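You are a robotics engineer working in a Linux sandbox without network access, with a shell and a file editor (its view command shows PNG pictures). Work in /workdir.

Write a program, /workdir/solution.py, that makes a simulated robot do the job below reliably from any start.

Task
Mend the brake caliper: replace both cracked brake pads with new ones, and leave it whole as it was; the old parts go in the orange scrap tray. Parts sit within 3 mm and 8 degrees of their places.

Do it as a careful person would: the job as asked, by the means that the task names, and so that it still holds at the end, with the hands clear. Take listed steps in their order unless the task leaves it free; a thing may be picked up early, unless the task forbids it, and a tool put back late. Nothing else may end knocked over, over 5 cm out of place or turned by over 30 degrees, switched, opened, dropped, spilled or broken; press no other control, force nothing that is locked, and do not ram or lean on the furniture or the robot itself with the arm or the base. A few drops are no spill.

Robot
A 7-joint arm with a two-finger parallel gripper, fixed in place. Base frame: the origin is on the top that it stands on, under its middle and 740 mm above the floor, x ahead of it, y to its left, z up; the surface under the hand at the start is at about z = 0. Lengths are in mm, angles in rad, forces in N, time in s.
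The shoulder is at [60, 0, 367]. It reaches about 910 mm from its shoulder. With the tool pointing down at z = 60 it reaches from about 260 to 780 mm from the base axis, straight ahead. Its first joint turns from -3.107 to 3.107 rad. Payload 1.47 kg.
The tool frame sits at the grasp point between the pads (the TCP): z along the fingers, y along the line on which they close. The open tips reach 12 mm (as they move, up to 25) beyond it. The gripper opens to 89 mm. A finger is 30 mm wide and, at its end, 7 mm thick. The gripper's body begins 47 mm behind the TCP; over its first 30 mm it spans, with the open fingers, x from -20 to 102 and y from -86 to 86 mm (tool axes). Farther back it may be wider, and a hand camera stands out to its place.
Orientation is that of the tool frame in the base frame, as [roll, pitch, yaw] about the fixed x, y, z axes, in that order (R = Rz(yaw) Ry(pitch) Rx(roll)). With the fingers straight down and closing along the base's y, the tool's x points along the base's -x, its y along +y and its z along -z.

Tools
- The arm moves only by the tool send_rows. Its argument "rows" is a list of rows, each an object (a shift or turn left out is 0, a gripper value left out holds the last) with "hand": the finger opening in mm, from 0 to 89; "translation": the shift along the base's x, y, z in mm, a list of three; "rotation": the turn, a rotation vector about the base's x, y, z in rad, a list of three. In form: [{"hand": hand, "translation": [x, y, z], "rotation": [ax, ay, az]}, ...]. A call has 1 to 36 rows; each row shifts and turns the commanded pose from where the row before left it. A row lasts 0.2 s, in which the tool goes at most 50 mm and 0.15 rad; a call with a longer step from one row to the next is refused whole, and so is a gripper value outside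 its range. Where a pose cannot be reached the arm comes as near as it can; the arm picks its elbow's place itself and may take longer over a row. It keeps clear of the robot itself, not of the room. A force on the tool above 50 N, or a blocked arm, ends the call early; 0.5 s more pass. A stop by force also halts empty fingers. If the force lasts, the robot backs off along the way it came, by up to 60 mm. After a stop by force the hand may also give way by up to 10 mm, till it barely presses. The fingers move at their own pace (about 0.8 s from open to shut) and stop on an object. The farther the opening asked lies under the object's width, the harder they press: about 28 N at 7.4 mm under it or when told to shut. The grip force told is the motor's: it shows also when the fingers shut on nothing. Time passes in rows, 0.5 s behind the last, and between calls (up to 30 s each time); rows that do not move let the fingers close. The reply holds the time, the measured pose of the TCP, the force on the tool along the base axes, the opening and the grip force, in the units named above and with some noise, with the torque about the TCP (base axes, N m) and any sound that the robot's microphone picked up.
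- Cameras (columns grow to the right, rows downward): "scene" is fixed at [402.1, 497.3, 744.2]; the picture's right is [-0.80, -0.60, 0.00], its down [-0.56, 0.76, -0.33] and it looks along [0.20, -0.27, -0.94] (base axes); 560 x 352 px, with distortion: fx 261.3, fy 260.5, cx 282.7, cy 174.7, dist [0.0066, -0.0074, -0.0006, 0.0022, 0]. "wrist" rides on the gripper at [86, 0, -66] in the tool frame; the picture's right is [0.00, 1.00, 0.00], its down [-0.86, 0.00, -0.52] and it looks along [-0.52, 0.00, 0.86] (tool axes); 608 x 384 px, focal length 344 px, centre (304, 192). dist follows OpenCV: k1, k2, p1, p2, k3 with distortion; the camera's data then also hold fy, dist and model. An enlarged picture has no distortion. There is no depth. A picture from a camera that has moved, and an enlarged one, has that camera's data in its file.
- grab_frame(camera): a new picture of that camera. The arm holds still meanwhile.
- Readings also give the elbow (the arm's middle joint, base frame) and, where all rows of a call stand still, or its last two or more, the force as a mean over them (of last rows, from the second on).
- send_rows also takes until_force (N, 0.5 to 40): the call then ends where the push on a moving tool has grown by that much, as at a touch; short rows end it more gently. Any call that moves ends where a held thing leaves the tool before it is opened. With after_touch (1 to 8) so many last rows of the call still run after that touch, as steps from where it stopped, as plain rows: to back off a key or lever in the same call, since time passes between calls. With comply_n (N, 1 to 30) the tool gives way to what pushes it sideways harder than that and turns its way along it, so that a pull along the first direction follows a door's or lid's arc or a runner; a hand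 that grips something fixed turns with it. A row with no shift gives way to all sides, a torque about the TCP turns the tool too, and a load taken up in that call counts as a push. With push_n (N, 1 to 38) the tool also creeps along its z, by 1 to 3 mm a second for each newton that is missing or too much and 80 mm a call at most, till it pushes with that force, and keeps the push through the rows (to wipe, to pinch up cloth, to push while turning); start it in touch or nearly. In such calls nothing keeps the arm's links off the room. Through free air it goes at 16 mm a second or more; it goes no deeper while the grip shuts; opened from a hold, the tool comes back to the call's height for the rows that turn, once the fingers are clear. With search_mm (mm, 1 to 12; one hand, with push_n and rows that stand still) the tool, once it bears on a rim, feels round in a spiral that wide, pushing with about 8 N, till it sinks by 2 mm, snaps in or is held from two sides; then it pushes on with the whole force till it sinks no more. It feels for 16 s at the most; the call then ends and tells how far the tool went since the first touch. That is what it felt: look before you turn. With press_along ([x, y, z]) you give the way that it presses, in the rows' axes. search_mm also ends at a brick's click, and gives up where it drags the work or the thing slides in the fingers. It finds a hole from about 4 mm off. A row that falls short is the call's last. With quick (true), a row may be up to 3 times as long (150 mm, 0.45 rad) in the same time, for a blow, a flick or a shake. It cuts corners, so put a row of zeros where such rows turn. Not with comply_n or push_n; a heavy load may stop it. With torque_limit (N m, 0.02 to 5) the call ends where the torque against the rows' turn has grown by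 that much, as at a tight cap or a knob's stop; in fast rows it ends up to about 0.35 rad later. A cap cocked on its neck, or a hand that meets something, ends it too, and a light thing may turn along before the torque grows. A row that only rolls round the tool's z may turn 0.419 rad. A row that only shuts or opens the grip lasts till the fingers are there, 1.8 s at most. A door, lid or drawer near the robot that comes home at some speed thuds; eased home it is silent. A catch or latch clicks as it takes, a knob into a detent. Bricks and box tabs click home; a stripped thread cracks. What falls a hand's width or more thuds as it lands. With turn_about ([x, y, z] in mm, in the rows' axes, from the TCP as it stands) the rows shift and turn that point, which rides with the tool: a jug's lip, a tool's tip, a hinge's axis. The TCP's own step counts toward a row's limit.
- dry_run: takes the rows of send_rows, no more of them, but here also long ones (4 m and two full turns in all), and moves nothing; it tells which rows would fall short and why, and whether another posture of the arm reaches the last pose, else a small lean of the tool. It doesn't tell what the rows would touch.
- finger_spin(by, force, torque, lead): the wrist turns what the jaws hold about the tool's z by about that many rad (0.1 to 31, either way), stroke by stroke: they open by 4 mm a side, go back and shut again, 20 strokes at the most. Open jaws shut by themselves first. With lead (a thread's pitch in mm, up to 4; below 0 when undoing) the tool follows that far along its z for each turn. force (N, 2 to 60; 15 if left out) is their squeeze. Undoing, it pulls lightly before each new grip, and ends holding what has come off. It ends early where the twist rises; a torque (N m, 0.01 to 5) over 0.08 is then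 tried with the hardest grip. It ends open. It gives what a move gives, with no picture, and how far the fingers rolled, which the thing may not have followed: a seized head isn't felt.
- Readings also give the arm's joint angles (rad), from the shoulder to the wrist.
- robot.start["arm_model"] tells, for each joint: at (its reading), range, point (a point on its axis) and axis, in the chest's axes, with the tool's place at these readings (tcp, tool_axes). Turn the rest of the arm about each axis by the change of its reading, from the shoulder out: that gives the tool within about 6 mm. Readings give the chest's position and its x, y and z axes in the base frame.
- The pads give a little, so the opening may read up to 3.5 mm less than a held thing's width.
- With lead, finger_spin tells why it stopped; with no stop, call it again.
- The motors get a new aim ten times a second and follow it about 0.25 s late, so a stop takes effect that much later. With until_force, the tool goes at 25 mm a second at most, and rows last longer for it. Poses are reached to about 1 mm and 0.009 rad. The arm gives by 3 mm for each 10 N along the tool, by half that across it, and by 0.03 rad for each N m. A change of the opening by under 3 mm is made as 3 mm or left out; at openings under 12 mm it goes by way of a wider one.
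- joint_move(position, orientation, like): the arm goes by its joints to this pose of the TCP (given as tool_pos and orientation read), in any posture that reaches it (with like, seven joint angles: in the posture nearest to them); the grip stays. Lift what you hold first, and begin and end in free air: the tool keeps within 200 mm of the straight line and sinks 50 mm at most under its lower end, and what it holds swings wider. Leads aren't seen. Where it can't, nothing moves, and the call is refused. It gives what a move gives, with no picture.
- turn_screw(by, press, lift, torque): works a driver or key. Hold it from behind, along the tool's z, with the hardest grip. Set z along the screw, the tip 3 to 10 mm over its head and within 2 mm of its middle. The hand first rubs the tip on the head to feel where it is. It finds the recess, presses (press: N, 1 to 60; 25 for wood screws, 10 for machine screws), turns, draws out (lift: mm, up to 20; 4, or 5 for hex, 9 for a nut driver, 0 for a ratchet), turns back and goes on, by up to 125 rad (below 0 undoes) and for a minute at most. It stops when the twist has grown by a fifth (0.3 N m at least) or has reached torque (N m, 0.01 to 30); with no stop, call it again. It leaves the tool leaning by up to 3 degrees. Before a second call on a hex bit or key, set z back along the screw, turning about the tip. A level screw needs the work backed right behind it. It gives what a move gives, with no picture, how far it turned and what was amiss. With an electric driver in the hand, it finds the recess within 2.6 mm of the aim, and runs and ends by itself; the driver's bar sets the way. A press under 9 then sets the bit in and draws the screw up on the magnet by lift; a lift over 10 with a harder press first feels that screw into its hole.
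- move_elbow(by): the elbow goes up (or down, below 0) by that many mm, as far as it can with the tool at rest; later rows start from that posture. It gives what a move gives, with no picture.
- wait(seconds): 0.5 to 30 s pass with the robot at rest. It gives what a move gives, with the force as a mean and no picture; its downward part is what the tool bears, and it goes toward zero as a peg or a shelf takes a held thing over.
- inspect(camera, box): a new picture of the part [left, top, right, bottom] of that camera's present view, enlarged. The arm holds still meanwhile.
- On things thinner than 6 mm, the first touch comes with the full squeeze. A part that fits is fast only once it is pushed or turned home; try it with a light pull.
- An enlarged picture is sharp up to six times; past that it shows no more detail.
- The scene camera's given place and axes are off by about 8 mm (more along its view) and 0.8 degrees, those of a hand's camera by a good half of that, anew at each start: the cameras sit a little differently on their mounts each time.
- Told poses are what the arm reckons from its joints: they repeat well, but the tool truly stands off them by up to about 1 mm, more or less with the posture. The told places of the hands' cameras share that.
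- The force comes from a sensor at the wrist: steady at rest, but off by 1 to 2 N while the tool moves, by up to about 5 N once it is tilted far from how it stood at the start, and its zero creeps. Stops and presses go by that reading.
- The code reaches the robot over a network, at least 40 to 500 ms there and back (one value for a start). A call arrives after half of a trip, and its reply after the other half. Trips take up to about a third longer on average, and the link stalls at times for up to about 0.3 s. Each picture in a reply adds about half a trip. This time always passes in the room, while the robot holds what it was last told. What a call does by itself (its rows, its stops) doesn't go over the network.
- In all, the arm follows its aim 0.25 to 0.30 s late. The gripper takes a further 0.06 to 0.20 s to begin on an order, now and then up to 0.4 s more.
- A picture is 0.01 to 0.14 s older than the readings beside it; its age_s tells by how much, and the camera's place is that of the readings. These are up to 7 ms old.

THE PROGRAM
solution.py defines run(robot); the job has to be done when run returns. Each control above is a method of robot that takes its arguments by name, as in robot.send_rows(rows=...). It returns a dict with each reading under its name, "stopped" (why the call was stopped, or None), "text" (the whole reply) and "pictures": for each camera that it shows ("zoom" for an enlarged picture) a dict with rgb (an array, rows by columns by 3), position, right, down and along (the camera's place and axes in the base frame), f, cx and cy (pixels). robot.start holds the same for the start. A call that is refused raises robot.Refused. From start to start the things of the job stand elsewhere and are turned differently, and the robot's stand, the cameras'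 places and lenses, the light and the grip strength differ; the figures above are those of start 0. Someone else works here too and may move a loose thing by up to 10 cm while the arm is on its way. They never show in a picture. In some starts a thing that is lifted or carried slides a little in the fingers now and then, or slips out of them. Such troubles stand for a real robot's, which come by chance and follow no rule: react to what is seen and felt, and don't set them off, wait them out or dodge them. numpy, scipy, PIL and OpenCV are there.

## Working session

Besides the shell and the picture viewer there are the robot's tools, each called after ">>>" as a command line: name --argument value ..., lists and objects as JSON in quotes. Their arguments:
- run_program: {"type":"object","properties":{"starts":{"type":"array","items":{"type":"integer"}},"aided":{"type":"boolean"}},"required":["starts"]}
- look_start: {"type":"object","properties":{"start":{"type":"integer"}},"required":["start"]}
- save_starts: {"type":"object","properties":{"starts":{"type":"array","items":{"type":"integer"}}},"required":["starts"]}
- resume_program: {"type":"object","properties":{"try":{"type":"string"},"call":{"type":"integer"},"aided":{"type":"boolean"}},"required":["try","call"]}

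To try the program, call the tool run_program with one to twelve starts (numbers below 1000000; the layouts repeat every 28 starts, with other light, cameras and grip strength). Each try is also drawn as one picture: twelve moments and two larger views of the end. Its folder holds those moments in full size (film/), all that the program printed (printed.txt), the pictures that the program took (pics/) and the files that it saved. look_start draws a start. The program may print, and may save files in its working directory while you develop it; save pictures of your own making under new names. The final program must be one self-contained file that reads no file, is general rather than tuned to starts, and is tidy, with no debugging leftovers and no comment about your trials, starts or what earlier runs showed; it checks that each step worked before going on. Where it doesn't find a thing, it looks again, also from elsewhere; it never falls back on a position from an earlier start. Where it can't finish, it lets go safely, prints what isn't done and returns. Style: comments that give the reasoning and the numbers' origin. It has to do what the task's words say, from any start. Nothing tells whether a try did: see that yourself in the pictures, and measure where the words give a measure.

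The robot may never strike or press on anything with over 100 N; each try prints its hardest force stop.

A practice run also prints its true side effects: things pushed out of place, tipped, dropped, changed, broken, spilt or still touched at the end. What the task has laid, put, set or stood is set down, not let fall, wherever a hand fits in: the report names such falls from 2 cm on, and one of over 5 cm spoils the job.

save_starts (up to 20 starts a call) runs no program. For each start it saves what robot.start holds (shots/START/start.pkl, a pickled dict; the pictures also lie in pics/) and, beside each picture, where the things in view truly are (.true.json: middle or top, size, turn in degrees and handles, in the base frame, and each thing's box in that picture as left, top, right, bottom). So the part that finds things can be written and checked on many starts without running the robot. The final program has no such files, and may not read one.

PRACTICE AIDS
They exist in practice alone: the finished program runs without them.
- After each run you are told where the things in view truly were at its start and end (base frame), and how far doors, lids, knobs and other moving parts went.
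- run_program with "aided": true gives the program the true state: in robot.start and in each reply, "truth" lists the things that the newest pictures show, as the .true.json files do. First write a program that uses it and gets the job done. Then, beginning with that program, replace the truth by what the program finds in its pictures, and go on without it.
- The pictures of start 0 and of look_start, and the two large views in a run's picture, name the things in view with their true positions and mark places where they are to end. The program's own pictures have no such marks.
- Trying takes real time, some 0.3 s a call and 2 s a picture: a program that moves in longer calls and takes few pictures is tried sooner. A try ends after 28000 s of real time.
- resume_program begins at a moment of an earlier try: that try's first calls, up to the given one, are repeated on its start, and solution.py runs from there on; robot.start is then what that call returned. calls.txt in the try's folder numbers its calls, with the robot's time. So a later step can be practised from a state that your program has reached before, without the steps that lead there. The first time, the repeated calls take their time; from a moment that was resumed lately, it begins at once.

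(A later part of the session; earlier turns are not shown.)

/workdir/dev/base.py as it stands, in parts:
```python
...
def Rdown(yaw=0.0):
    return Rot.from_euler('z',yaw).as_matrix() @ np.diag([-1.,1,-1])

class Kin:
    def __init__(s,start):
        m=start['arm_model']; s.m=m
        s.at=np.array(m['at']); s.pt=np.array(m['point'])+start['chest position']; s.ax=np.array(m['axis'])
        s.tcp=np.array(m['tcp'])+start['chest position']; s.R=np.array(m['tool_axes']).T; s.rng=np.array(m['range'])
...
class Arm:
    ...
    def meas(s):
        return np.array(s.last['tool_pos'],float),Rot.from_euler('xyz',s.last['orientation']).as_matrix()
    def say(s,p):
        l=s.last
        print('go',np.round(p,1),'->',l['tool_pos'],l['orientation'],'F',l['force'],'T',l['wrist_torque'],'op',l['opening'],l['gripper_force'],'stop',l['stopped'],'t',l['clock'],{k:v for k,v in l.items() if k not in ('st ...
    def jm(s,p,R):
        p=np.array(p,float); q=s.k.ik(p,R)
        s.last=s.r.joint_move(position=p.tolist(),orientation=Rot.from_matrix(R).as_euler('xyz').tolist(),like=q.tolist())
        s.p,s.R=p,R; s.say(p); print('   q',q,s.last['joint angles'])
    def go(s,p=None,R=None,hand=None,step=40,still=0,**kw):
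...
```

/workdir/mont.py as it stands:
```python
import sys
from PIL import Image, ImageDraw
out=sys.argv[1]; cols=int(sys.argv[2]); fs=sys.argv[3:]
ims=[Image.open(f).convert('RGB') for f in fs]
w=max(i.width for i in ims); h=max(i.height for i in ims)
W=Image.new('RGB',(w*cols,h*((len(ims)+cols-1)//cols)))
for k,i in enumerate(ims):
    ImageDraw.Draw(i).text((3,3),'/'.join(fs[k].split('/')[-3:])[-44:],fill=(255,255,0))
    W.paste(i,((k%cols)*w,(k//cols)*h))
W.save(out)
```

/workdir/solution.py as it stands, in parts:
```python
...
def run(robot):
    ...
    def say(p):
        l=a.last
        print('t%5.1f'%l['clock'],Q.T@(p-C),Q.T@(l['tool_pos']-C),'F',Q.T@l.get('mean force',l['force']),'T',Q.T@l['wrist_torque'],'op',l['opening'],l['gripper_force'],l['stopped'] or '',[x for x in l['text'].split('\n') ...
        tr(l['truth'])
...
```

```bash
cd /workdir/runs; ls; cat 007_start1/printed.txt | tr -s ' '
```

```text
002_start1
004_start1
005_start1
006_start1
007_start1
007_start15
007_start2
007_start23
 TRUE ('new brake pad', (-185.0, -29.0, 52.0), 0, 2)
 TRUE ('new brake pad', (-185.0, 29.0, 52.0), 180, 2)
 TRUE ('pad pin', (0.0, -8.0, 90.0), 0, 90)
 TRUE ('cracked brake pad', (0.0, -7.0, 78.0), 0, 1)
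 TRUE ('cracked brake pad', (0.0, 7.0, 78.0), 180, 1)
 TRUE ('pad rack', (-185.0, 0.0, 16.0), 0, 0)
 TRUE ('brake caliper', (0.0, 0.0, 51.0), 0, 0)
 TRUE ('grey job tray', (0.0, 0.0, 6.0), 0, 0)
t 2.1 [ 0. -48. 220.] [ 0.2 -48.3 219.7] F [0. 0.1 0.4] T [-0.01 0. 0.01] op 88.8 0.1 
 TRUE ('orange scrap tray', (185.0, 0.0, 17.0), 0, 0)
 q [ 0.47 -0.06 0. 2.44 0. 0.76 -1.1 ] [0.429, -0.056, 0.04, 2.442, 0.0, 0.756, -1.1]
t 3.5 [ 0. -48. 130.] [ -0.1 -47.3 130. ] F [ 0.1 0.3 -0.1] T [-0.04 0. 0. ] op 30.0 0.0 
t 5.5 [ 0. -48. 105.] [ 0. -48.2 105.3] F [-0.2 -0.1 0.1] T [ 0.01 -0.04 0. ] op 30.0 0.1 
t 7.2 [ 0. -48. 105.] [ -0.1 -48.2 105.1] F [-0.04 -0.07 0.08] T [ 0. -0.01 0.01] op 15.6 28.0 
 TRUE ('new brake pad', (-185.0, 29.0, 52.0), -180, 2)
 TRUE ('cracked brake pad', (0.0, 7.0, 78.0), -180, 1)
t 10.2 [ 0. -95.5 105. ] [ 0.3 -96.4 104.8] F [-0.3 -0.1 0. ] T [0.01 0. 0.02] op 15.6 27.7 
 TRUE ('pad pin', (0.0, -56.0, 90.0), 0, 90)
t 11.5 [ 0. -95.5 103. ] [ 0.4 -95.9 103.6] F [-0.56 -0.54 2.32] T [0.17 0.01 0.02] op 15.6 27.9 
 TRUE ('pad pin', (0.0, -56.0, 89.0), 0, 91)
t 12.9 [ 0. -95.5 103. ] [ -0.5 -95.9 103.3] F [-0.03 0. 0.47] T [-0.02 -0.01 0. ] op 26.4 0.1 
 TRUE ('pad pin', (0.0, -56.0, 88.0), 0, 94)
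t 14.3 [ 0. -95.5 200. ] [ 0. -96.1 200.6] F [ 0.3 0. -0.1] T [0.01 0.03 0. ] op 26.4 0.1 
t 17.2 [ 0. -10. 200.] [ -0.1 -9.7 199.3] F [ 0. -0.1 0.1] T [0.02 0. 0. ] op 26.4 0.0 
 q [ 0.55 0.04 -0. 2.39 0. 0.71 0.55] [0.393, 0.045, 0.155, 2.391, -0.01, 0.707, 0.559]
t 19.3 [ 0. -10. 200.] [ -0.1 -10. 199.4] F [ 0. -0.19 0.06] T [ 0.03 -0.03 0.01] op 12.4 0.1 
t 20.4 [ 0. -10. 150.] [ 0.5 -9.8 150.3] F [ 0. 0. -0.1] T [-0.01 0. 0. ] op 12.4 0.1 
t 22.1 [ 0. -10. 126.] [ 0.2 -10.6 135.4] F [-0.2 -0.1 1. ] T [ 0.04 -0.04 0. ] op 12.4 0.0 stopped in row 3: the force on the tool changed by as much as was asked; the commanded pose now lies on the row's line, as far along as the tool got 
 TRUE ('cracked brake pad', (1.0, 7.0, 78.0), -180, 1)
t 23.9 [ 0.2 -10.6 135.4] [ 0.2 -10.6 135.3] F [-0.19 -0.09 0.29] T [-0.01 -0.03 0.01] op 4.0 25.9 
 TRUE ('cracked brake pad', (0.0, -8.0, 78.0), 0, 0)
t 26.5 [ 0. -10. 186.] [ 0.1 -9.9 185.6] F [-0.15 -0.06 -1.26] T [-0.03 -0.03 0.01] op 4.0 25.5 
 TRUE ('cracked brake pad', (0.0, -7.0, 128.0), 0, 0)
t 28.8 [185. -30. 186.] [185.1 -29.9 185.4] F [-0.2 -0.1 -1.2] T [ 0.01 -0.03 0.01] op 4.0 25.9 
 TRUE ('cracked brake pad', (184.0, -26.0, 128.0), 0, 1)
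t 30.0 [185. -30. 106.] [185.9 -29.2 106.3] F [ 0.1 0. -1.2] T [-0.01 0. 0.01] op 4.0 26.3 
 TRUE ('cracked brake pad', (185.0, -26.0, 49.0), 0, 1)
t 31.3 [185. -30. 90.] [185.2 -29.1 105.4] F [-0.2 0.3 0. ] T [ 0.03 -0.07 0.01] op 4.0 26.1 stopped in row 3: the force on the tool changed by as much as was asked; the commanded pose now lies on the row's line, as far along as the tool got 
 TRUE ('cracked brake pad', (185.0, -26.0, 48.0), 0, 0)
t 32.8 [185.2 -29.1 105.4] [185.2 -29.1 105.4] F [-0.1 0.08 0.1 ] T [0.01 0. 0.01] op 30.0 0.0 
 TRUE ('cracked brake pad', (185.0, -19.0, 47.0), 0, 9)
t 34.2 [185. -30. 200.] [184.4 -30.4 199.4] F [-0.3 0. 0. ] T [ 0. -0.04 0. ] op 30.0 0.1 
 TRUE ('cracked brake pad', (185.0, 18.0, 13.0), 0, 90)
t 36.3 [ 0. 10. 200.] [ -0.8 10.2 199.8] F [0. 0. 0.] T [ 0.01 -0.01 0.01] op 12.0 0.0 
t 37.4 [ 0. 10. 150.] [ 0.2 9.8 149.6] F [-0.1 0. 0.3] T [ 0.01 -0.01 0. ] op 12.0 0.1 
t 39.6 [ 0. 10. 126.] [ -0.5 9.5 125.7] F [-0.06 0.04 0.07] T [0. 0. 0.] op 12.0 0.0 
t 41.4 [ 0. 10. 126.] [ -0.5 9.9 125.7] F [-0.04 0.77 0.16] T [ 0.1 -0.07 0.04] op 4.0 26.1 
 TRUE ('pad pin', (0.0, -56.0, 88.0), -1, 94)
 TRUE ('cracked brake pad', (1.0, 7.0, 78.0), 180, 1)
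t 44.1 [ 0. 10. 186.] [ -0.5 9.5 185.8] F [-0.11 0.06 -1.23] T [ 0. -0.01 0. ] op 4.0 26.2 
 TRUE ('cracked brake pad', (1.0, 7.0, 138.0), 180, 0)
t 46.3 [185. 30. 186.] [184.7 29.3 184.9] F [-0.1 0.1 -1.2] T [ 0. -0.03 -0.01] op 4.0 26.1 
 TRUE ('cracked brake pad', (186.0, 26.0, 134.0), 180, 1)
t 47.5 [185. 30. 106.] [186.3 31.4 111. ] F [-2.5 -0.2 8.8] T [-0.01 0.11 -0.01] op 4.0 25.9 
 TRUE ('cracked brake pad', (185.0, 19.0, 12.0), 0, 98)
 TRUE ('cracked brake pad', (187.0, 28.0, 56.0), 180, 0)
 TRUE ('orange scrap tray', (185.0, 0.0, 16.0), 0, 0)
t 48.7 [185. 30. 90.] [186. 30.4 111.2] F [0.5 0.2 0.8] T [ 0.06 -0.13 0.01] op 4.0 26.5 stopped in row 2: the force on the tool changed by as much as was asked; the commanded pose now lies on the row's line, as far along as the tool got 
 TRUE ('cracked brake pad', (185.0, 19.0, 13.0), 0, 98)
t 50.3 [186. 30.4 111.2] [184.2 29.8 111.3] F [ 0.07 -0.05 0.15] T [ 0. -0.01 0. ] op 30.0 0.2 
 TRUE ('cracked brake pad', (187.0, 21.0, 55.0), -180, 10)
t 51.7 [185. 30. 200.] [183.3 29.3 199.4] F [-0.2 -0.1 -0.1] T [ 0.02 -0.02 0.01] op 30.0 0.1 
 TRUE ('new brake pad', (-185.0, 28.0, 52.0), 180, 2)
 TRUE ('cracked brake pad', (187.0, -18.0, 23.0), -180, 90)
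t 55.0 [-185. -33.3 200. ] [-186.3 -34.1 199.7] F [ 0. -0.1 0. ] T [ 0.02 -0.01 0. ] op 14.0 0.1 
t 56.5 [-185. -33.3 125. ] [-185.8 -33.4 125.2] F [0.1 0. 0.3] T [0.01 0. 0.01] op 14.0 0.1 
t 58.7 [-185. -33.3 100. ] [-186.5 -33.8 99.4] F [-0.03 0.05 0.15] T [ 0. -0.02 0.01] op 14.0 0.1 
t 60.5 [-185. -33.3 100. ] [-186.5 -33.8 99.4] F [0. 0.05 0.3 ] T [ 0. -0.03 0. ] op 4.0 26.4 
 TRUE ('new brake pad', (-185.0, -30.0, 52.0), 0, 0)
t 62.0 [-185. -33.3 130. ] [-186.6 -33.9 130.3] F [-0.2 0. -1.1] T [ 0.01 -0.04 0.01] op 4.0 26.2 
 TRUE ('new brake pad', (-185.0, -31.0, 83.0), 0, 0)
 TRUE ('new brake pad', (-185.0, 28.0, 52.0), -180, 2)
t 63.6 [-185. -33.3 190. ] [-186.6 -33.2 190.2] F [-0.35 -0.14 -0.9 ] T [ 0. -0.01 0. ] op 4.0 25.7 
 TRUE ('new brake pad', (-185.0, -30.0, 143.0), 0, 0)
t 66.6 [ 0. -10. 190.] [ -2.3 -9.7 190.2] F [-0.1 0.1 -1.2] T [-0.03 -0.01 0.01] op 4.0 26.1 
 TRUE ('new brake pad', (-1.0, -7.0, 142.0), 0, 0)
t 68.8 [ 0. -10. 174.] [ -0.7 -10.6 174.1] F [-0.1 0.12 -1.26] T [-0.01 0.01 0.01] op 4.0 26.0 
 TRUE ('new brake pad', (1.0, -7.0, 126.0), 0, 0)
 TRUE ('new brake pad', (1.0, -8.0, 126.0), 0, 0)
t 72.8 [ 0. -10. 122.] [ -1.3 -10.5 125.6] F [ 0.1 -0.2 0.4] T [-0.05 -0.03 0. ] op 4.0 25.8 stopped in row 13: the force on the tool changed by as much as was asked; the commanded pose now lies on the row's line, as far along as the tool got 
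 TRUE ('new brake pad', (0.0, -7.0, 78.0), 0, 0)
t 74.7 [ -1.3 -10.5 125.6] [ -1.4 -10.5 125.5] F [ 0.04 -0.02 0.23] T [0.01 0. 0.01] op 12.0 0.0 
t 75.9 [ 0. -10. 200.] [ -0.3 -9.4 200.4] F [ 0.1 -0.1 0. ] T [0.02 0.01 0. ] op 12.0 0.0 
t 78.0 [-185. 33.3 200. ] [-185.3 33.6 199.8] F [0. 0.3 0. ] T [-0.03 0. 0.01] op 14.8 0.1 
t 79.5 [-185. 33.3 125. ] [-184.5 34.2 125. ] F [-0.1 -0.2 0. ] T [ 0.03 -0.02 0.01] op 14.8 0.0 
t 81.6 [-185. 33.3 100. ] [-184.6 33.9 100.5] F [-0.1 0.2 0.16] T [-0.01 -0.03 0.01] op 14.8 0.0 
t 83.4 [-185. 33.3 100. ] [-184.6 33.7 100.5] F [-0.05 -0.02 0.32] T [-0.04 -0.03 0.02] op 4.0 26.0 
 TRUE ('new brake pad', (-185.0, 30.0, 52.0), 180, 0)
t 85.0 [-185. 33.3 130. ] [-184.8 33.7 129.7] F [-0.3 0.2 -1.5] T [-0.03 -0.04 0. ] op 4.0 26.1 
 TRUE ('new brake pad', (-185.0, 31.0, 81.0), 180, 0)
t 86.6 [-185. 33.3 190. ] [-184.8 34.1 190.1] F [-0.34 -0.21 -0.92] T [ 0. -0.01 0. ] op 4.0 25.7 
 TRUE ('new brake pad', (-185.0, 31.0, 142.0), 180, 0)
 TRUE ('new brake pad', (-185.0, 31.0, 141.0), 180, 0)
t 89.5 [ 0. 10. 190.] [ -0.5 11. 190.4] F [-0.2 0. -1.3] T [ 0. -0.03 0. ] op 4.0 26.4 
 TRUE ('new brake pad', (-1.0, 8.0, 142.0), 180, 0)
t 91.7 [ 0. 10. 174.] [ 0.1 10.2 174. ] F [-0.09 0.04 -1.26] T [0.03 0. 0.01] op 4.0 26.3 
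 TRUE ('new brake pad', (0.0, 7.0, 125.0), 180, 0)
 TRUE ('new brake pad', (-1.0, 7.0, 125.0), 180, 0)
t 95.6 [ 0. 10. 122.] [ 0.8 10.9 126.6] F [0.3 0.1 0.1] T [ 0.03 -0.06 0.01] op 4.0 26.2 stopped in row 13: the force on the tool changed by as much as was asked; the commanded pose now lies on the row's line, as far along as the tool got 
 TRUE ('new brake pad', (0.0, 8.0, 78.0), 180, 0)
t 97.5 [ 0.8 10.9 126.6] [ 0.6 10.2 126.6] F [-0.29 0.46 0.13] T [-0.01 -0.04 0. ] op 12.0 0.0 
 TRUE ('new brake pad', (0.0, -8.0, 78.0), 0, 1)
 TRUE ('new brake pad', (0.0, 7.0, 78.0), 180, 1)
t 98.7 [ 0. 10. 200.] [ -1. 9.7 200.2] F [-0.2 0.2 -0.3] T [-0.01 -0.04 0. ] op 12.0 0.0 
t102.0 [ 0. -95.5 200. ] [ 0.3 -95.8 200. ] F [-0.2 0.1 -0.1] T [-0.01 -0.02 0.01] op 12.0 0.1 
 q [ 0.36 -0.07 -0. 2.53 0. 0.69 -1.21] [0.183, -0.073, 0.173, 2.529, 0.023, 0.682, -1.237]
t103.2 [ 0. -95.5 130. ] [ -0.5 -95.4 129.7] F [-0.3 0.1 -0.2] T [-0.01 -0.03 0. ] op 30.0 0.0 
t105.4 [ 0. -95.5 101.5] [ -0.2 -95.4 101.3] F [0. 0.1 0.1] T [-0.02 0. 0.01] op 30.0 0.1 
t107.4 [ 0. -95.5 101.5] [ -0.2 -95.4 101.4] F [0.1 0.14 0.15] T [ 0. -0.03 -0.03] op 15.6 27.3 
t108.8 [ 0. -95.5 105. ] [ -0.3 -95.7 105.1] F [ 0.06 0.11 -1.34] T [-0.13 -0.03 -0.01] op 15.6 27.7 
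 TRUE ('pad pin', (0.0, -56.0, 90.0), 0, 91)
t112.5 [ 0. -46. 105.] [ 0.4 -47.2 105.3] F [-0.6 -2.7 0.7] T [-0.03 -0.02 0.01] op 15.6 27.3 
 TRUE ('pad pin', (0.0, -8.0, 90.0), 0, 91)
t114.4 [ 0. -46. 105.] [ 0.6 -46.3 105.3] F [-0.31 -0.56 0.14] T [ 0.02 -0.02 0.01] op 26.0 0.1 
t115.8 [ 0. -48. 220.] [ -0.6 -47.9 219.8] F [-0.4 0.1 0.1] T [ 0. -0.06 0.01] op 26.0 0.0 
```

```bash
cd /workdir/runs; for s in 15 2; do grep -A8 -m1 'op 30' 007_start$s/printed.txt | tr -s ' '; done; cat 007_start23/printed.txt | tr -s ' ' | cut -c1-170 | sed -n '8,85p'; cd 007_start15;  python3 ../../mont.py ../../m.png 3 a.png old-1.png scrap1.png rack-1.png new-1.png over-1.png in-1.png over1.png pin2.png
```

```text
t 6.1 [ 0. -48. 130.] [ -0.1 -48.4 130. ] F [-0.4 0.1 -0.1] T [-0.01 -0.05 0. ] op 30.0 0.0 
t 8.2 [ 0. -48. 105.] [ -0.1 -48.2 105.3] F [-0.2 -0.2 0.1] T [ 0.04 -0.03 0. ] op 30.0 0.1 
t 10.0 [ 0. -48. 105.] [ -0.1 -48.3 105.4] F [-0.17 -0.21 0.1 ] T [ 0.03 -0.04 -0.01] op 16.0 28.7 
t 13.1 [ 0. -95.5 105. ] [ 0. -96.2 105.1] F [-0.3 0. 0.3] T [ 0.02 -0.01 0. ] op 15.6 27.7 
 TRUE ('new brake pad', (-185.0, 29.0, 52.0), -180, 2)
 TRUE ('pad pin', (0.0, -56.0, 90.0), 0, 90)
 TRUE ('cracked brake pad', (0.0, 7.0, 78.0), -180, 1)
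t 14.6 [ 0. -95.5 103. ] [ 0.2 -95.9 104. ] F [-0.53 -0.65 2.22] T [ 0.16 -0.02 0.01] op 15.6 27.8 
 TRUE ('pad pin', (0.0, -56.0, 89.0), 0, 91)
t 3.8 [ 0. -48. 130.] [ -0.1 -47.5 130.2] F [0. 0. 0.2] T [-0.01 0. 0. ] op 30.0 0.1 
t 6.1 [ 0. -48. 105.] [ -0.4 -47.6 104.7] F [0. 0.1 0. ] T [-0.01 0. 0. ] op 30.0 0.2 
t 8.2 [ 0. -48. 105.] [ -0.4 -47.6 104.9] F [0.07 0.09 0.11] T [-0.03 0.02 0. ] op 15.9 24.3 
 TRUE ('new brake pad', (-185.0, 29.0, 52.0), -180, 2)
 TRUE ('cracked brake pad', (0.0, 7.0, 78.0), -180, 1)
t 11.3 [ 0. -95.5 105. ] [ -0.3 -96. 104.7] F [0.2 0.1 0.2] T [-0.02 0.03 0.01] op 15.6 24.0 
 TRUE ('pad pin', (0.0, -57.0, 90.0), 0, 90)
t 12.9 [ 0. -95.5 103. ] [ 0.1 -95.7 104.2] F [-0.01 -0.15 1.98] T [0.09 0.02 0. ] op 15.6 24.1 
 TRUE ('pad pin', (0.0, -56.0, 89.0), 0, 91)
 TRUE ('grey job tray', (-0.0, 0.0, 6.0), 0, 0)
t 4.7 [ 0. -48. 220.] [ -0.42 -48.51 220. ] F [-0.07 -0.07 0.4 ] T [0. 0. 0.] op 88.8 0.0 
 TRUE ('pad rack', (-185.0, -0.0, 16.0), 0, 0)
 q [-0.32 -0.38 -0. 2.75 0. 0.77 -1.1 ] [-0.304, -0.379, -0.016, 2.751, -0.009, 0.77, -1.1]
t 6.1 [ 0. -48. 130.] [ -0.35 -47.73 129.6 ] F [-0.21 -0.07 0. ] T [ 0. -0.03 0. ] op 30.1 0.0 
t 8.1 [ 0. -48. 105.] [ -0.35 -48.01 105.4 ] F [-0.07 0.07 0.1 ] T [-0.01 -0.01 0. ] op 30.1 0.0 
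t 9.9 [ 0. -48. 105.] [ -0.35 -48.01 105.5 ] F [-0.01 0.06 0.15] T [-0.01 -0.03 0. ] op 16.0 23.4 
t 12.9 [ -0. -95.5 105. ] [ -0.28 -96.03 105.2 ] F [-0.21 0.35 0.3 ] T [-0.07 -0.01 0. ] op 16.0 22.7 
 TRUE ('pad pin', (-0.0, -56.0, 90.0), 0, 90)
t 14.4 [ -0. -95.5 103. ] [ 0.07 -95.53 103.9 ] F [-0.12 -0.5 2.76] T [ 0.13 -0.02 -0.01] op 15.7 23.0 
 TRUE ('pad pin', (0.0, -56.0, 89.0), 0, 91)
t 16.0 [ -0. -95.5 103. ] [ 0.07 -95.81 102.9 ] F [-0.09 -0.06 0.82] T [-0.01 -0.01 0. ] op 25.6 0.0 
 TRUE ('pad pin', (-0.0, -56.0, 88.0), 0, 94)
t 17.4 [ -0. -95.5 200. ] [ -0. -96.45 200.3 ] F [-0.07 0.21 0. ] T [-0.04 -0. 0. ] op 25.6 0.0 
t 20.4 [ 0. -10. 200.] [ -0.14 -9.76 200.4 ] F [-0.28 -0.42 0.1 ] T [ 0.07 -0.04 0. ] op 25.6 0.1 
 q [-0.22 -0.25 -0. 2.71 0. 0.68 0.57] [-0.241, -0.255, 0.028, 2.714, 0.007, 0.681, 0.562]
t 22.0 [ 0. -10. 200.] [ -0.21 -9.97 200.4 ] F [-0.06 -0.29 0.12] T [0.06 0.01 0. ] op 11.5 0.1 
t 23.2 [ 0. -10. 150.] [ 0.07 -10.68 149.8 ] F [ 0. -0.14 0.3 ] T [0.01 0. 0.01] op 11.5 0.1 
t 25.0 [ 0. -10. 126.] [ -0.07 -10.11 135.4 ] F [-0.99 0.14 1. ] T [-0.01 -0.04 0.01] op 11.5 0.1 stopped in row 3: the force on the tool changed by as much as was asked;
 TRUE ('cracked brake pad', (1.0, 7.0, 78.0), 180, 1)
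t 26.8 [ -0.07 -10.11 135.4 ] [ 0.07 -10.11 135.3 ] F [-0.16 -0.09 0.4 ] T [-0.02 -0.05 -0.01] op 4.0 21.2 
t 29.4 [ 0. -10. 186.] [ -0.64 -10.54 185.3 ] F [-0.16 -0.16 -0.93] T [ 0. 0. -0.01] op 4.0 21.2 
 TRUE ('cracked brake pad', (-0.0, -8.0, 128.0), 0, 1)
t 31.6 [185. -30. 186.] [185.33 -30.19 185.1 ] F [-0.14 -0. -0.8 ] T [ 0. -0.03 0. ] op 4.0 21.5 
 TRUE ('cracked brake pad', (185.0, -27.0, 128.0), 0, 1)
t 32.8 [185. -30. 106.] [185.54 -29.98 106.1 ] F [-0.21 -0.07 -1.3 ] T [-0.01 -0.05 0. ] op 4.0 21.2 
 TRUE ('pad pin', (-0.0, -56.0, 88.0), 1, 94)
 TRUE ('cracked brake pad', (186.0, -26.0, 49.0), 0, 1)
t 34.1 [185. -30. 90.] [185.33 -29.63 105.4 ] F [-0.49 0.07 0.4 ] T [ 0.03 0.04 -0.01] op 4.0 20.9 stopped in row 3: the force on the tool changed by as much as was asked
 TRUE ('pad pin', (-0.0, -56.0, 87.0), 1, 94)
 TRUE ('cracked brake pad', (185.0, -27.0, 48.0), 0, 0)
t 35.7 [185.33 -29.63 105.4 ] [185.33 -29.63 105.3 ] F [-0.11 -0.13 0.23] T [ 0.04 -0.02 0. ] op 30.1 0.1 
 TRUE ('new brake pad', (-185.0, 28.0, 52.0), 180, 2)
 TRUE ('cracked brake pad', (186.0, -20.0, 47.0), 0, 9)
t 37.1 [185. -30. 200.] [183.85 -30.83 199.8 ] F [-0.07 0.07 -0.1 ] T [-0.01 -0. -0.01] op 30.1 0.0 
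 TRUE ('cracked brake pad', (186.0, 17.0, 13.0), 0, 90)
t 39.5 [ -0. 10. 200.] [ -0.42 9.48 199.8 ] F [ 0.35 -0.35 0.4 ] T [0.04 0.06 0. ] op 12.0 0.1 
t 40.7 [ -0. 10. 150.] [ -0. 9.33 149.7 ] F [ 0. -0.14 0.2 ] T [0.01 0.01 0. ] op 12.0 0.0 
t 42.8 [ -0. 10. 126.] [ -0.57 9.05 126.1 ] F [ 0.14 -0.21 0.18] T [0.03 0.03 0.01] op 12.0 0.0 
t 44.6 [ -0. 10. 126.] [ -0.57 9.48 126.1 ] F [-0.03 1. 0.22] T [ 0.14 0.07 -0.04] op 4.0 21.0 
t 47.4 [ -0. 10. 186.] [ -0.49 9.97 185.6 ] F [ 0.11 -0.17 -1.1 ] T [0.02 0.04 0. ] op 4.0 21.3 
 TRUE ('cracked brake pad', (0.0, 7.0, 138.0), 180, 0)
t 49.7 [185. 30. 186.] [184.77 29.06 185.7 ] F [ 0.07 0.07 -1.1 ] T [-0.02 0.01 0. ] op 4.0 21.8 
 TRUE ('cracked brake pad', (186.0, 26.0, 138.0), 180, 0)
t 51.0 [185. 30. 106.] [184.7 29.27 105.9 ] F [-0.07 -0.35 -0.5 ] T [-0. 0.03 0. ] op 4.0 21.7 
 TRUE ('cracked brake pad', (186.0, 17.0, 13.0), 0, 91)
 TRUE ('cracked brake pad', (186.0, 26.0, 58.0), 180, 0)
t 52.4 [185. 30. 90.] [184.98 29.42 104.1 ] F [0.07 0.35 0.3 ] T [0.04 0. 0.01] op 4.0 21.5 stopped in row 3: the force on the tool changed by as much as was asked; the c
 TRUE ('cracked brake pad', (185.0, 17.0, 13.0), 0, 98)
 TRUE ('cracked brake pad', (186.0, 26.0, 56.0), 180, 0)
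t 54.0 [184.98 29.42 104.1 ] [184.98 29.42 104.1 ] F [-0.04 0.05 0.1 ] T [-0.03 0.01 0. ] op 30.1 0.1 
 TRUE ('cracked brake pad', (186.0, 20.0, 55.0), 180, 10)
t 55.6 [185. 30. 200.] [185.05 30.19 200.6 ] F [-0.21 -0.07 0.3 ] T [ 0.01 -0.01 0. ] op 30.1 0.1 
 TRUE ('cracked brake pad', (186.0, -20.0, 23.0), 180, 90)
t 58.8 [-185. -33.3 200. ] [-185.54 -33.23 199.5 ] F [0.42 0.14 0.5 ] T [-0.01 0.06 0.01] op 14.1 0.0 
t 60.2 [-185. -33.3 125. ] [-185.4 -32.53 198.8 ] F [0.35 0.07 0.1 ] T [-0.02 0.06 0. ] op 14.1 0.1 
t 61.2 [-185. -33.3 100. ] [-185.47 -33.02 197.4 ] F [ 0.21 -0.21 0.3 ] T [0.03 0.04 0. ] op 14.1 0.1 
t 63.1 [-185.47 -33.02 197.4 ] [-185.54 -33.09 197.3 ] F [ 0.23 -0.06 0.18] T [-0.01 0.06 0. ] op 0.0 18.5 
t 64.1 [-185. -33.3 130. ] [-185.54 -33.09 197.3 ] F [ 0.28 -0.14 0.3 ] T [0.01 0.06 0. ] op 0.0 18.6 
t 65.1 [-185. -33.3 190. ] [-185.54 -33.09 197.3 ] F [0.07 0.07 0.3 ] T [-0.02 0.02 0. ] op 0.0 18.5 
t 68.1 [ 0. -10. 190.] [ -0.49 -8.84 197.2 ] F [ 0.42 -0.42 -0.1 ] T [0.06 0.06 0. ] op 0.0 18.6 
t 70.3 [ 0. -10. 174.] [ 0.14 -9.33 181.2 ] F [0.14 0. 0.02] T [-0.01 0.01 0.01] op 0.0 18.5 
t 74.1 [ 0. -10. 122.] [ -0.07 -9.55 128.5 ] F [0.28 0.14 0.1 ] T [-0.04 0.05 0. ] op 0.0 18.6 
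t 75.9 [ 0. -10. 122.] [ -0.14 -9.48 128.6 ] F [0.23 0.11 0.02] T [-0.04 0.05 0. ] op 12.0 0.2 
t 77.1 [ 0. -10. 200.] [ 0.49 -9.12 207.3 ] F [0.28 0.14 0.2 ] T [-0.03 0.04 0. ] op 12.0 0.1 
t 79.5 [-185. 33.3 200. ] [-185.12 33.52 206.9 ] F [ 0.35 -0.07 0.3 ] T [0.01 0.06 0. ] op 14.7 0.1 
t 81.1 [-185. 33.3 125. ] [-184.34 33.45 132.3 ] F [0.57 0.14 0.1 ] T [-0.03 0.1 0. ] op 14.7 0.1 
t 83.3 [-185. 33.3 100. ] [-184.41 33.8 107. ] F [ 0.43 0.08 -0.21] T [-0.01 0.06 0.01] op 14.7 0.2 
t 85.1 [-185. 33.3 100. ] [-184.48 33.73 107. ] F [ 0.52 -0.04 -0.1 ] T [0.01 0.09 0.01] op 4.0 21.1 
 TRUE ('new brake pad', (-185.0, 31.0, 52.0), 180, 1)
t 86.7 [-185. 33.3 130. ] [-184.41 34.08 137.7 ] F [ 0.42 -0.14 -1.5 ] T [0.01 0.07 0. ] op 4.0 21.3 
 TRUE ('new brake pad', (-185.0, 31.0, 83.0), 180, 0)
t 88.3 [-185. 33.3 190. ] [-184.55 33.8 197.7 ] F [ 0.08 -0.46 -0.91] T [-0.02 0.08 0. ] op 4.0 21.3 
 TRUE ('new brake pad', (-185.0, 31.0, 143.0), 180, 0)
 TRUE ('new brake pad', (-185.0, 31.0, 142.0), 180, 0)
t 91.3 [ -0. 10. 190.] [ -0.57 11.03 197.2 ] F [ 0.07 -0.07 -1.3 ] T [0.01 0.02 0. ] op 4.0 20.6 
 TRUE ('new brake pad', (-1.0, 8.0, 142.0), 180, 0)
t 92.7 [ -0. 10. 174.] [ 3.96 13.44 191.5 ] F [-0.04 -1.99 17.81] T [-0.16 0.13 0.01] op 4.0 21.2 
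```

View /workdir/m.png

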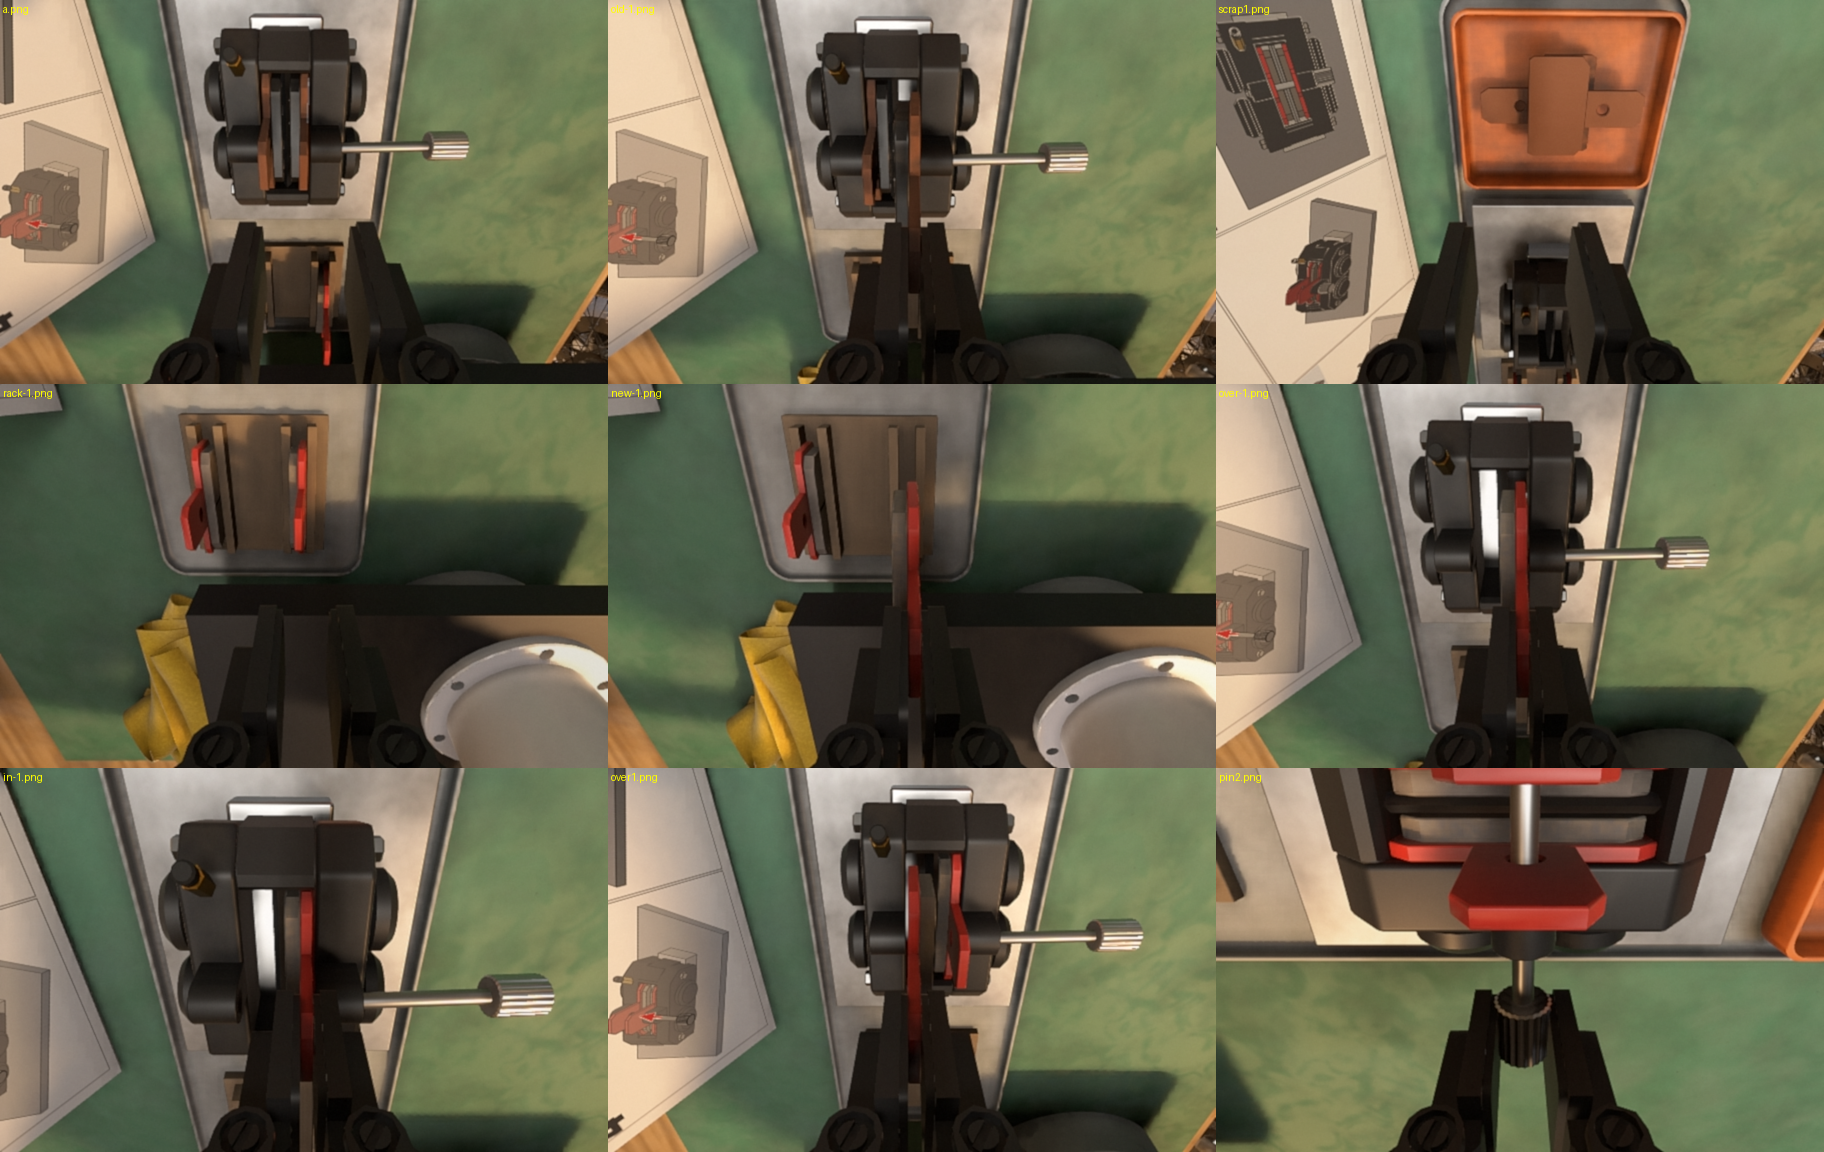

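```bash
cd /workdir; cat > dev/aid.py <<'E'
LOG=None
def log(*x):
    global LOG
    if LOG is None: LOG=open('log.txt','w')
    LOG.write(' '.join(' '.join(str(i) for i in x).split())+'\n'); LOG.flush()
print=log
def setup(robot,C=None,yaw=0):
    a=Arm(robot)
    T=robot.start['truth']
    if C is None:
        cr=[t for t in T if 'cracked' in t['name']]; pin=[t for t in T if 'pad pin' in t['name']][0]
        yaw=np.radians(pin['yaw']); C=np.mean([t['centre'] for t in cr],0)*[1,1,0]
        if abs(yaw)>.1: C=np.array([389.1,-63.5,0])
    C=np.array(C,float)
    Q=Rot.from_euler('z',yaw).as_matrix(); W=lambda *p: C+Q@np.array(p,float)
    state=[]
    def say(p):
        l=a.last
        print('t%5.1f'%l['clock'],(Q.T@(p-C)).round(1),(Q.T@(l['tool_pos']-C)).round(1),'F',(Q.T@l.get('mean force',l['force'])).round(1),'T',Q.T@l['wrist_torque'],'op',l['opening'],l['gripper_force'],(l['stopped'] or '').replace('the force on the tool changed by as much as was asked; the commanded pose now lies on the row\'s line, as far along as the tool got','touch'),[x for x in l['text'].split('\n') if x.split(':')[0] not in l] or '',{k:v for k,v in l.items() if k not in ('stopped', 'text', 'clock', 'tool_pos', 'orientation', 'force', 'wrist_torque', 'opening', 'gripper_force', 'joint angles', 'elbow', "joints allow a turn about the tool's z of", 'chest position', 'chest axes', 'truth', 'pictures','mean force')} or '')
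        tr(l['truth'])
    def tr(T):
        new=[]
        for t in T:
            if any(n in t['name'] for n in ('pad','tray','caliper','leaflet')):
                k=(t['name'],tuple(np.round(Q.T@(t['centre']-C)).astype(int).tolist()),round(t['yaw']-np.degrees(yaw))%360,t['tilt'])
                if k not in state: print('TRUE',*k)
                new.append(k)
        state[:]=new+[k for k in state if k[0] not in [n[0] for n in new]]
    a.say=say; tr(T)
    def shot(n): a.shot(n); tr(a.truth)
    return a,W,yaw,shot,Q,C
E
cat > dev/e5.py <<'E'
def run(robot):
    a,W,yaw,shot,Q,C=setup(robot); h=np.pi/2
    a.jm(W(0,-40,200),Rdown(yaw-2*h))
    for op in (0,12,30,60,89):
        a.go(W(-85,0,150),hand=op)
        a.go(W(-85,0,50),still=3)
        a.go(W(-85,0,15),step=2,until_force=2)
    a.go(W(-85,0,150),hand=0)
    a.go(W(0,-35,150),hand=0)
    for z in (140,138,136,134,132,130,127,124):
        a.go(W(0,-32,z),still=1)
        a.go(W(0,-14,z),step=1,until_force=2.5)
    a.go(W(0,-32,124))
    a.go(W(0,-32,220))
    for yy in (-2*h,0):
      a.jm(W(-100,-33,220),Rdown(yaw+yy))
      for lean in (0,5,10,15,20,30):
        R=Rot.from_rotvec(Q[:,1]*np.radians(lean))
        r=robot.dry_run(rows=[{'translation':(W(-185,-33,200)-a.p).tolist(),'rotation':R.as_rotvec().tolist()},{'translation':[0,0,-50]},{'translation':[0,0,-55]}])
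        print(yy,lean,r['text'],{k:v for k,v in r.items() if k not in('truth','text')} if lean in(0,30) else '')
E
cat dev/base.py dev/aid.py dev/e5.py > solution.py
```

```text
(no output)
```

>>> run_program --starts '[23]' --aided true

```text
start 23: the program ran to its end; ended at 80 s after 50 calls; force stops 0; side effects: none; picture: runs/008_start23/film.png
truly, at the start (base frame, mm): new brake pad middle [238.0, 47.0, 52.0], turned -45.0 degrees; new brake pad middle [278.0, 88.0, 52.0], turned 135.0 degrees; pad pin middle [383.0, -69.0, 90.0], turned -45.0 degrees; cracked brake pad middle [384.0, -69.0, 78.0], turned -45.0 degrees; cracked brake pad middle [394.0, -58.0, 78.0], turned 135.0 degrees; scrap top [520.0, -194.0, 8.0], turned -45.0 degrees; orange scrap tray middle [520.0, -194.0, 17.0], turned -45.0 degrees; brake caliper middle [389.0, -63.0, 51.0], turned -45.0 degrees; adjuster nut middle [506.0, -455.0, 13.0], turned -45.0 degrees; grey job tray middle [389.0, -63.0, 6.0], turned -45.0 degrees; inner release ramp middle [568.0, -430.0, 12.0], turned 110.0 degrees
truly, at the end (base frame, mm): new brake pad middle [238.0, 47.0, 52.0], turned -45.0 degrees; new brake pad middle [278.0, 87.0, 52.0], turned 135.0 degrees; pad pin middle [383.0, -69.0, 90.0], turned -45.0 degrees; cracked brake pad middle [384.0, -68.0, 78.0], turned -45.0 degrees; cracked brake pad middle [393.0, -58.0, 78.0], turned 135.0 degrees; scrap top [520.0, -194.0, 8.0], turned -45.0 degrees; brake caliper middle [389.0, -63.0, 51.0], turned -45.0 degrees; pad rack middle [258.0, 67.0, 16.0], turned -45.0 degrees; grey job tray middle [389.0, -63.0, 6.0], turned -45.0 degrees; orange scrap tray middle [520.0, -194.0, 17.0], turned -45.0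 degrees; yellow cloth middle [158.0, 288.0, 23.0], its own corners [[66.0, 333.0, 1.0], [195.0, 323.0, 1.0], [218.0, 188.0, 1.0], [212.0, 231.0, 19.0]], 18% lying open; leaflet middle [681.0, 54.0, 133.0], turned -29.0 degrees
```

```bash
cd /workdir/runs; grep -v TRUE 008_start23/log.txt | cut -c1-900
```

```text
t 3.0 [ 0. -40. 200.] [ -0.1 -39.8 200.2] F [0.5 0.2 0.1] T [-0.03 0.07 0. ] op 88.8 0.0
q [-0.3 -0.31 -0. 2.76 0. 0.69 0.49] [-0.328, -0.307, 0.037, 2.761, 0.01, 0.688, 0.485]
t 4.5 [-85. 0. 150.] [-85.7 -0.1 149.7] F [-0.1 0.3 0.1] T [-0.04 -0.01 0. ] op 0.0 17.6
t 6.5 [-85. 0. 50.] [-84.2 0.5 50.8] F [0.5 0. 2.4] T [-0.05 -0.19 0. ] op 0.0 17.6
t 7.8 [-85. 0. 15.] [-84.3 0.3 50.7] F [-0.1 0.4 0.4] T [-0.05 -0.01 0. ] op 0.0 18.1 stopped in row 3: touch {'stopped in row 3': "the force on the tool changed by as much as was asked; the commanded pose now lies on the row's line, as far along as the tool got"}
t 9.4 [-85. 0. 150.] [-86.3 -0.5 149.5] F [0.1 0. 0.1] T [-0.01 0.02 0. ] op 12.0 0.0
t 11.4 [-85. 0. 50.] [-84.9 0.2 50.9] F [0.7 0.1 2.1] T [ 0.02 -0.12 0.01] op 12.0 0.1
t 12.7 [-85. 0. 15.] [-85.8 -0.1 51.2] F [-0. 0.4 0.8] T [-0.04 -0.06 0.02] op 12.0 0.0 stopped in row 2: touch {'stopped in row 2': "the force on the tool changed by as much as was asked; the commanded pose now lies on the row's line, as far along as the tool got"}
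t 14.1 [-85. 0. 150.] [-85. -0.3 149.6] F [ 0.1 -0.1 0.2] T [0.03 0.01 0. ] op 30.1 0.0
t 16.2 [-85. 0. 50.] [-84.3 0.4 50.4] F [0.1 0.1 2. ] T [-0.01 -0.13 0.02] op 30.1 0.0
t 17.4 [-85. 0. 15.] [-84.4 0.4 50.5] F [-0.4 0.1 0.2] T [-0.03 -0.06 0. ] op 30.1 0.1 stopped in row 2: touch {'stopped in row 2': "the force on the tool changed by as much as was asked; the commanded pose now lies on the row's line, as far along as the tool got"}
t 18.9 [-85. 0. 150.] [-85.8 -1.2 149.6] F [-0.1 0.2 0.1] T [-0.02 0.01 -0.01] op 60.0 0.0
t 21.0 [-85. 0. 50.] [-84.8 -0.9 50.9] F [ 0.1 -0.1 1.3] T [ 0.02 -0.08 0. ] op 60.0 0.0
t 22.2 [-85. 0. 15.] [-84.4 -0.7 50.8] F [ 0.1 -0.1 0.2] T [ 0.01 -0.01 0. ] op 60.0 0.1 stopped in row 2: touch {'stopped in row 2': "the force on the tool changed by as much as was asked; the commanded pose now lies on the row's line, as far along as the tool got"}
t 23.9 [-85. 0. 150.] [-86. -0.3 150.1] F [-0.1 0.1 0.4] T [-0.04 -0.02 0. ] op 88.8 0.0
t 26.3 [-85. 0. 50.] [-85.8 0.1 51.1] F [-0. -0.2 2.4] T [-0.01 -0.17 0.01] op 88.8 0.0
t 27.5 [-85. 0. 15.] [-85.8 0.5 51.3] F [0.1 0. 1.1] T [-0.01 -0.1 0.01] op 88.8 0.1 stopped in row 2: touch {'stopped in row 2': "the force on the tool changed by as much as was asked; the commanded pose now lies on the row's line, as far along as the tool got"}
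t 29.4 [-85. 0. 150.] [-85.4 -0.4 149.5] F [-0.1 -0.4 0.1] T [ 0.06 -0.03 0. ] op 0.0 17.9
t 30.8 [ 0. -35. 150.] [ 0.4 -35.5 149.9] F [-0.1 -0. 0. ] T [-0.02 -0.02 0. ] op 0.0 17.5
t 32.0 [ -0. -32. 140.] [ -0.4 -32.3 139.5] F [0. 0. 0.2] T [-0.01 0.01 0. ] op 0.0 17.8
t 36.5 [ -0. -14. 140.] [ -0.4 -17. 139.4] F [ 0. -1. 0.1] T [ 0.02 -0.01 0. ] op 0.0 17.7 stopped in row 18: touch {'stopped in row 18': "the force on the tool changed by as much as was asked; the commanded pose now lies on the row's line, as far along as the tool got"}
t 37.7 [ -0. -32. 138.] [ 0.5 -32.2 138.5] F [-0.3 -0. 0.1] T [-0.01 -0.04 0. ] op 0.0 17.7
t 42.0 [ -0. -14. 138.] [ 0.2 -16.9 138. ] F [-0.2 -0.6 0.2] T [-0.06 -0.02 0. ] op 0.0 17.7 stopped in row 18: touch {'stopped in row 18': "the force on the tool changed by as much as was asked; the commanded pose now lies on the row's line, as far along as the tool got"}
t 43.2 [ -0. -32. 136.] [ 0.4 -32. 136.5] F [ 0. -0.3 0.2] T [0.03 0.01 0.01] op 0.0 17.9
t 47.5 [ -0. -14. 136.] [ 0.1 -16.9 136.3] F [ 0.4 -0.8 0.1] T [-0.01 0.04 0. ] op 0.0 17.7 stopped in row 18: touch {'stopped in row 18': "the force on the tool changed by as much as was asked; the commanded pose now lies on the row's line, as far along as the tool got"}
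t 48.7 [ -0. -32. 134.] [ -0.4 -32.1 133.8] F [-0.1 0.1 0.1] T [-0.02 -0.01 0. ] op 0.0 17.7
t 51.7 [ -0. -14. 134.] [ -0.1 -23.6 134. ] F [ 0.1 -0.9 0.3] T [0.02 0.05 0. ] op 0.0 18.1 stopped in row 11: touch {'stopped in row 11': "the force on the tool changed by as much as was asked; the commanded pose now lies on the row's line, as far along as the tool got"}
t 52.9 [ -0. -32. 132.] [ -0.1 -31.7 131.7] F [0.1 0.1 0.3] T [-0.01 0.01 0.01] op 0.0 17.6
t 55.8 [ -0. -14. 132.] [ 0.4 -23.8 131.4] F [ 0.5 -0.6 -0.2] T [-0.01 0.07 0. ] op 0.0 18.0 stopped in row 11: touch {'stopped in row 11': "the force on the tool changed by as much as was asked; the commanded pose now lies on the row's line, as far along as the tool got"}
t 57.0 [ -0. -32. 130.] [ -0.3 -31.4 130.3] F [ 0.4 -0.2 0.2] T [0.02 0.05 0.01] op 0.0 18.0
t 59.9 [ -0. -14. 130.] [ -0.2 -23.7 130.4] F [ 0.3 -1. 0. ] T [0.05 0.04 0. ] op 0.0 17.6 stopped in row 10: touch {'stopped in row 10': "the force on the tool changed by as much as was asked; the commanded pose now lies on the row's line, as far along as the tool got"}
t 61.1 [ -0. -32. 127.] [ -0.1 -32.4 127.2] F [ 0.4 -0.3 0. ] T [0.04 0.08 0. ] op 0.0 17.7
t 64.1 [ -0. -14. 127.] [ -0.2 -23.8 127.2] F [ 0.3 -0.7 0.1] T [-0.01 0.04 0. ] op 0.0 17.9 stopped in row 11: touch {'stopped in row 11': "the force on the tool changed by as much as was asked; the commanded pose now lies on the row's line, as far along as the tool got"}
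t 65.3 [ -0. -32. 124.] [ -0.1 -32.2 123.7] F [ 0.1 -0.1 0. ] T [0.01 0.02 0. ] op 0.0 17.6
t 68.3 [ -0. -14. 124.] [ 0.1 -24. 123.7] F [ 0.6 -0.7 -0.1] T [0.01 0.09 0.01] op 0.0 17.6 stopped in row 11: touch {'stopped in row 11': "the force on the tool changed by as much as was asked; the commanded pose now lies on the row's line, as far along as the tool got"}
t 69.3 [ -0. -32. 124.] [ 0. -31.8 123.5] F [-0.1 -0. -0.2] T [-0.01 -0.01 0. ] op 0.0 17.9
t 70.7 [ -0. -32. 220.] [ 0.2 -32.2 220.6] F [ 0.4 -0.4 0. ] T [ 0.04 0.07 -0.01] op 0.0 17.9
t 72.6 [-100. -33. 220.] [-100.3 -33. 219.8] F [0.1 0. 0. ] T [-0.01 0.04 0. ] op 0.0 17.4
q [-0.07 -0.73 0. 2.98 0. 0.9 0.72] [-0.073, -0.728, 0.009, 2.974, 0.005, 0.897, 0.716]
-3.141592653589793 0 every row is in reach {'stopped': None, 'every row is in reach': '', 'pictures': {}}
-3.141592653589793 5 every row is in reach
-3.141592653589793 10 every row is in reach
-3.141592653589793 15 every row is in reach
-3.141592653589793 20 every row is in reach
-3.141592653589793 30 every row is in reach {'stopped': None, 'every row is in reach': '', 'pictures': {}}
t 78.7 [-100. -33. 220.] [-100.1 -32.8 219.8] F [ 0.1 0. -0.4] T [-0.01 0.04 0. ] op 0.0 17.6
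q [-0.07 -0.73 0. 2.98 0. 0.9 -2.42] [-0.024, -0.733, -0.051, 2.978, -0.042, 0.894, -2.398]
0 0 every row is in reach {'stopped': None, 'every row is in reach': '', 'pictures': {}}
0 5 every row is in reach
0 10 every row is in reach
0 15 every row is in reach
0 20 every row is in reach
0 30 every row is in reach {'stopped': None, 'every row is in reach': '', 'pictures': {}}
```

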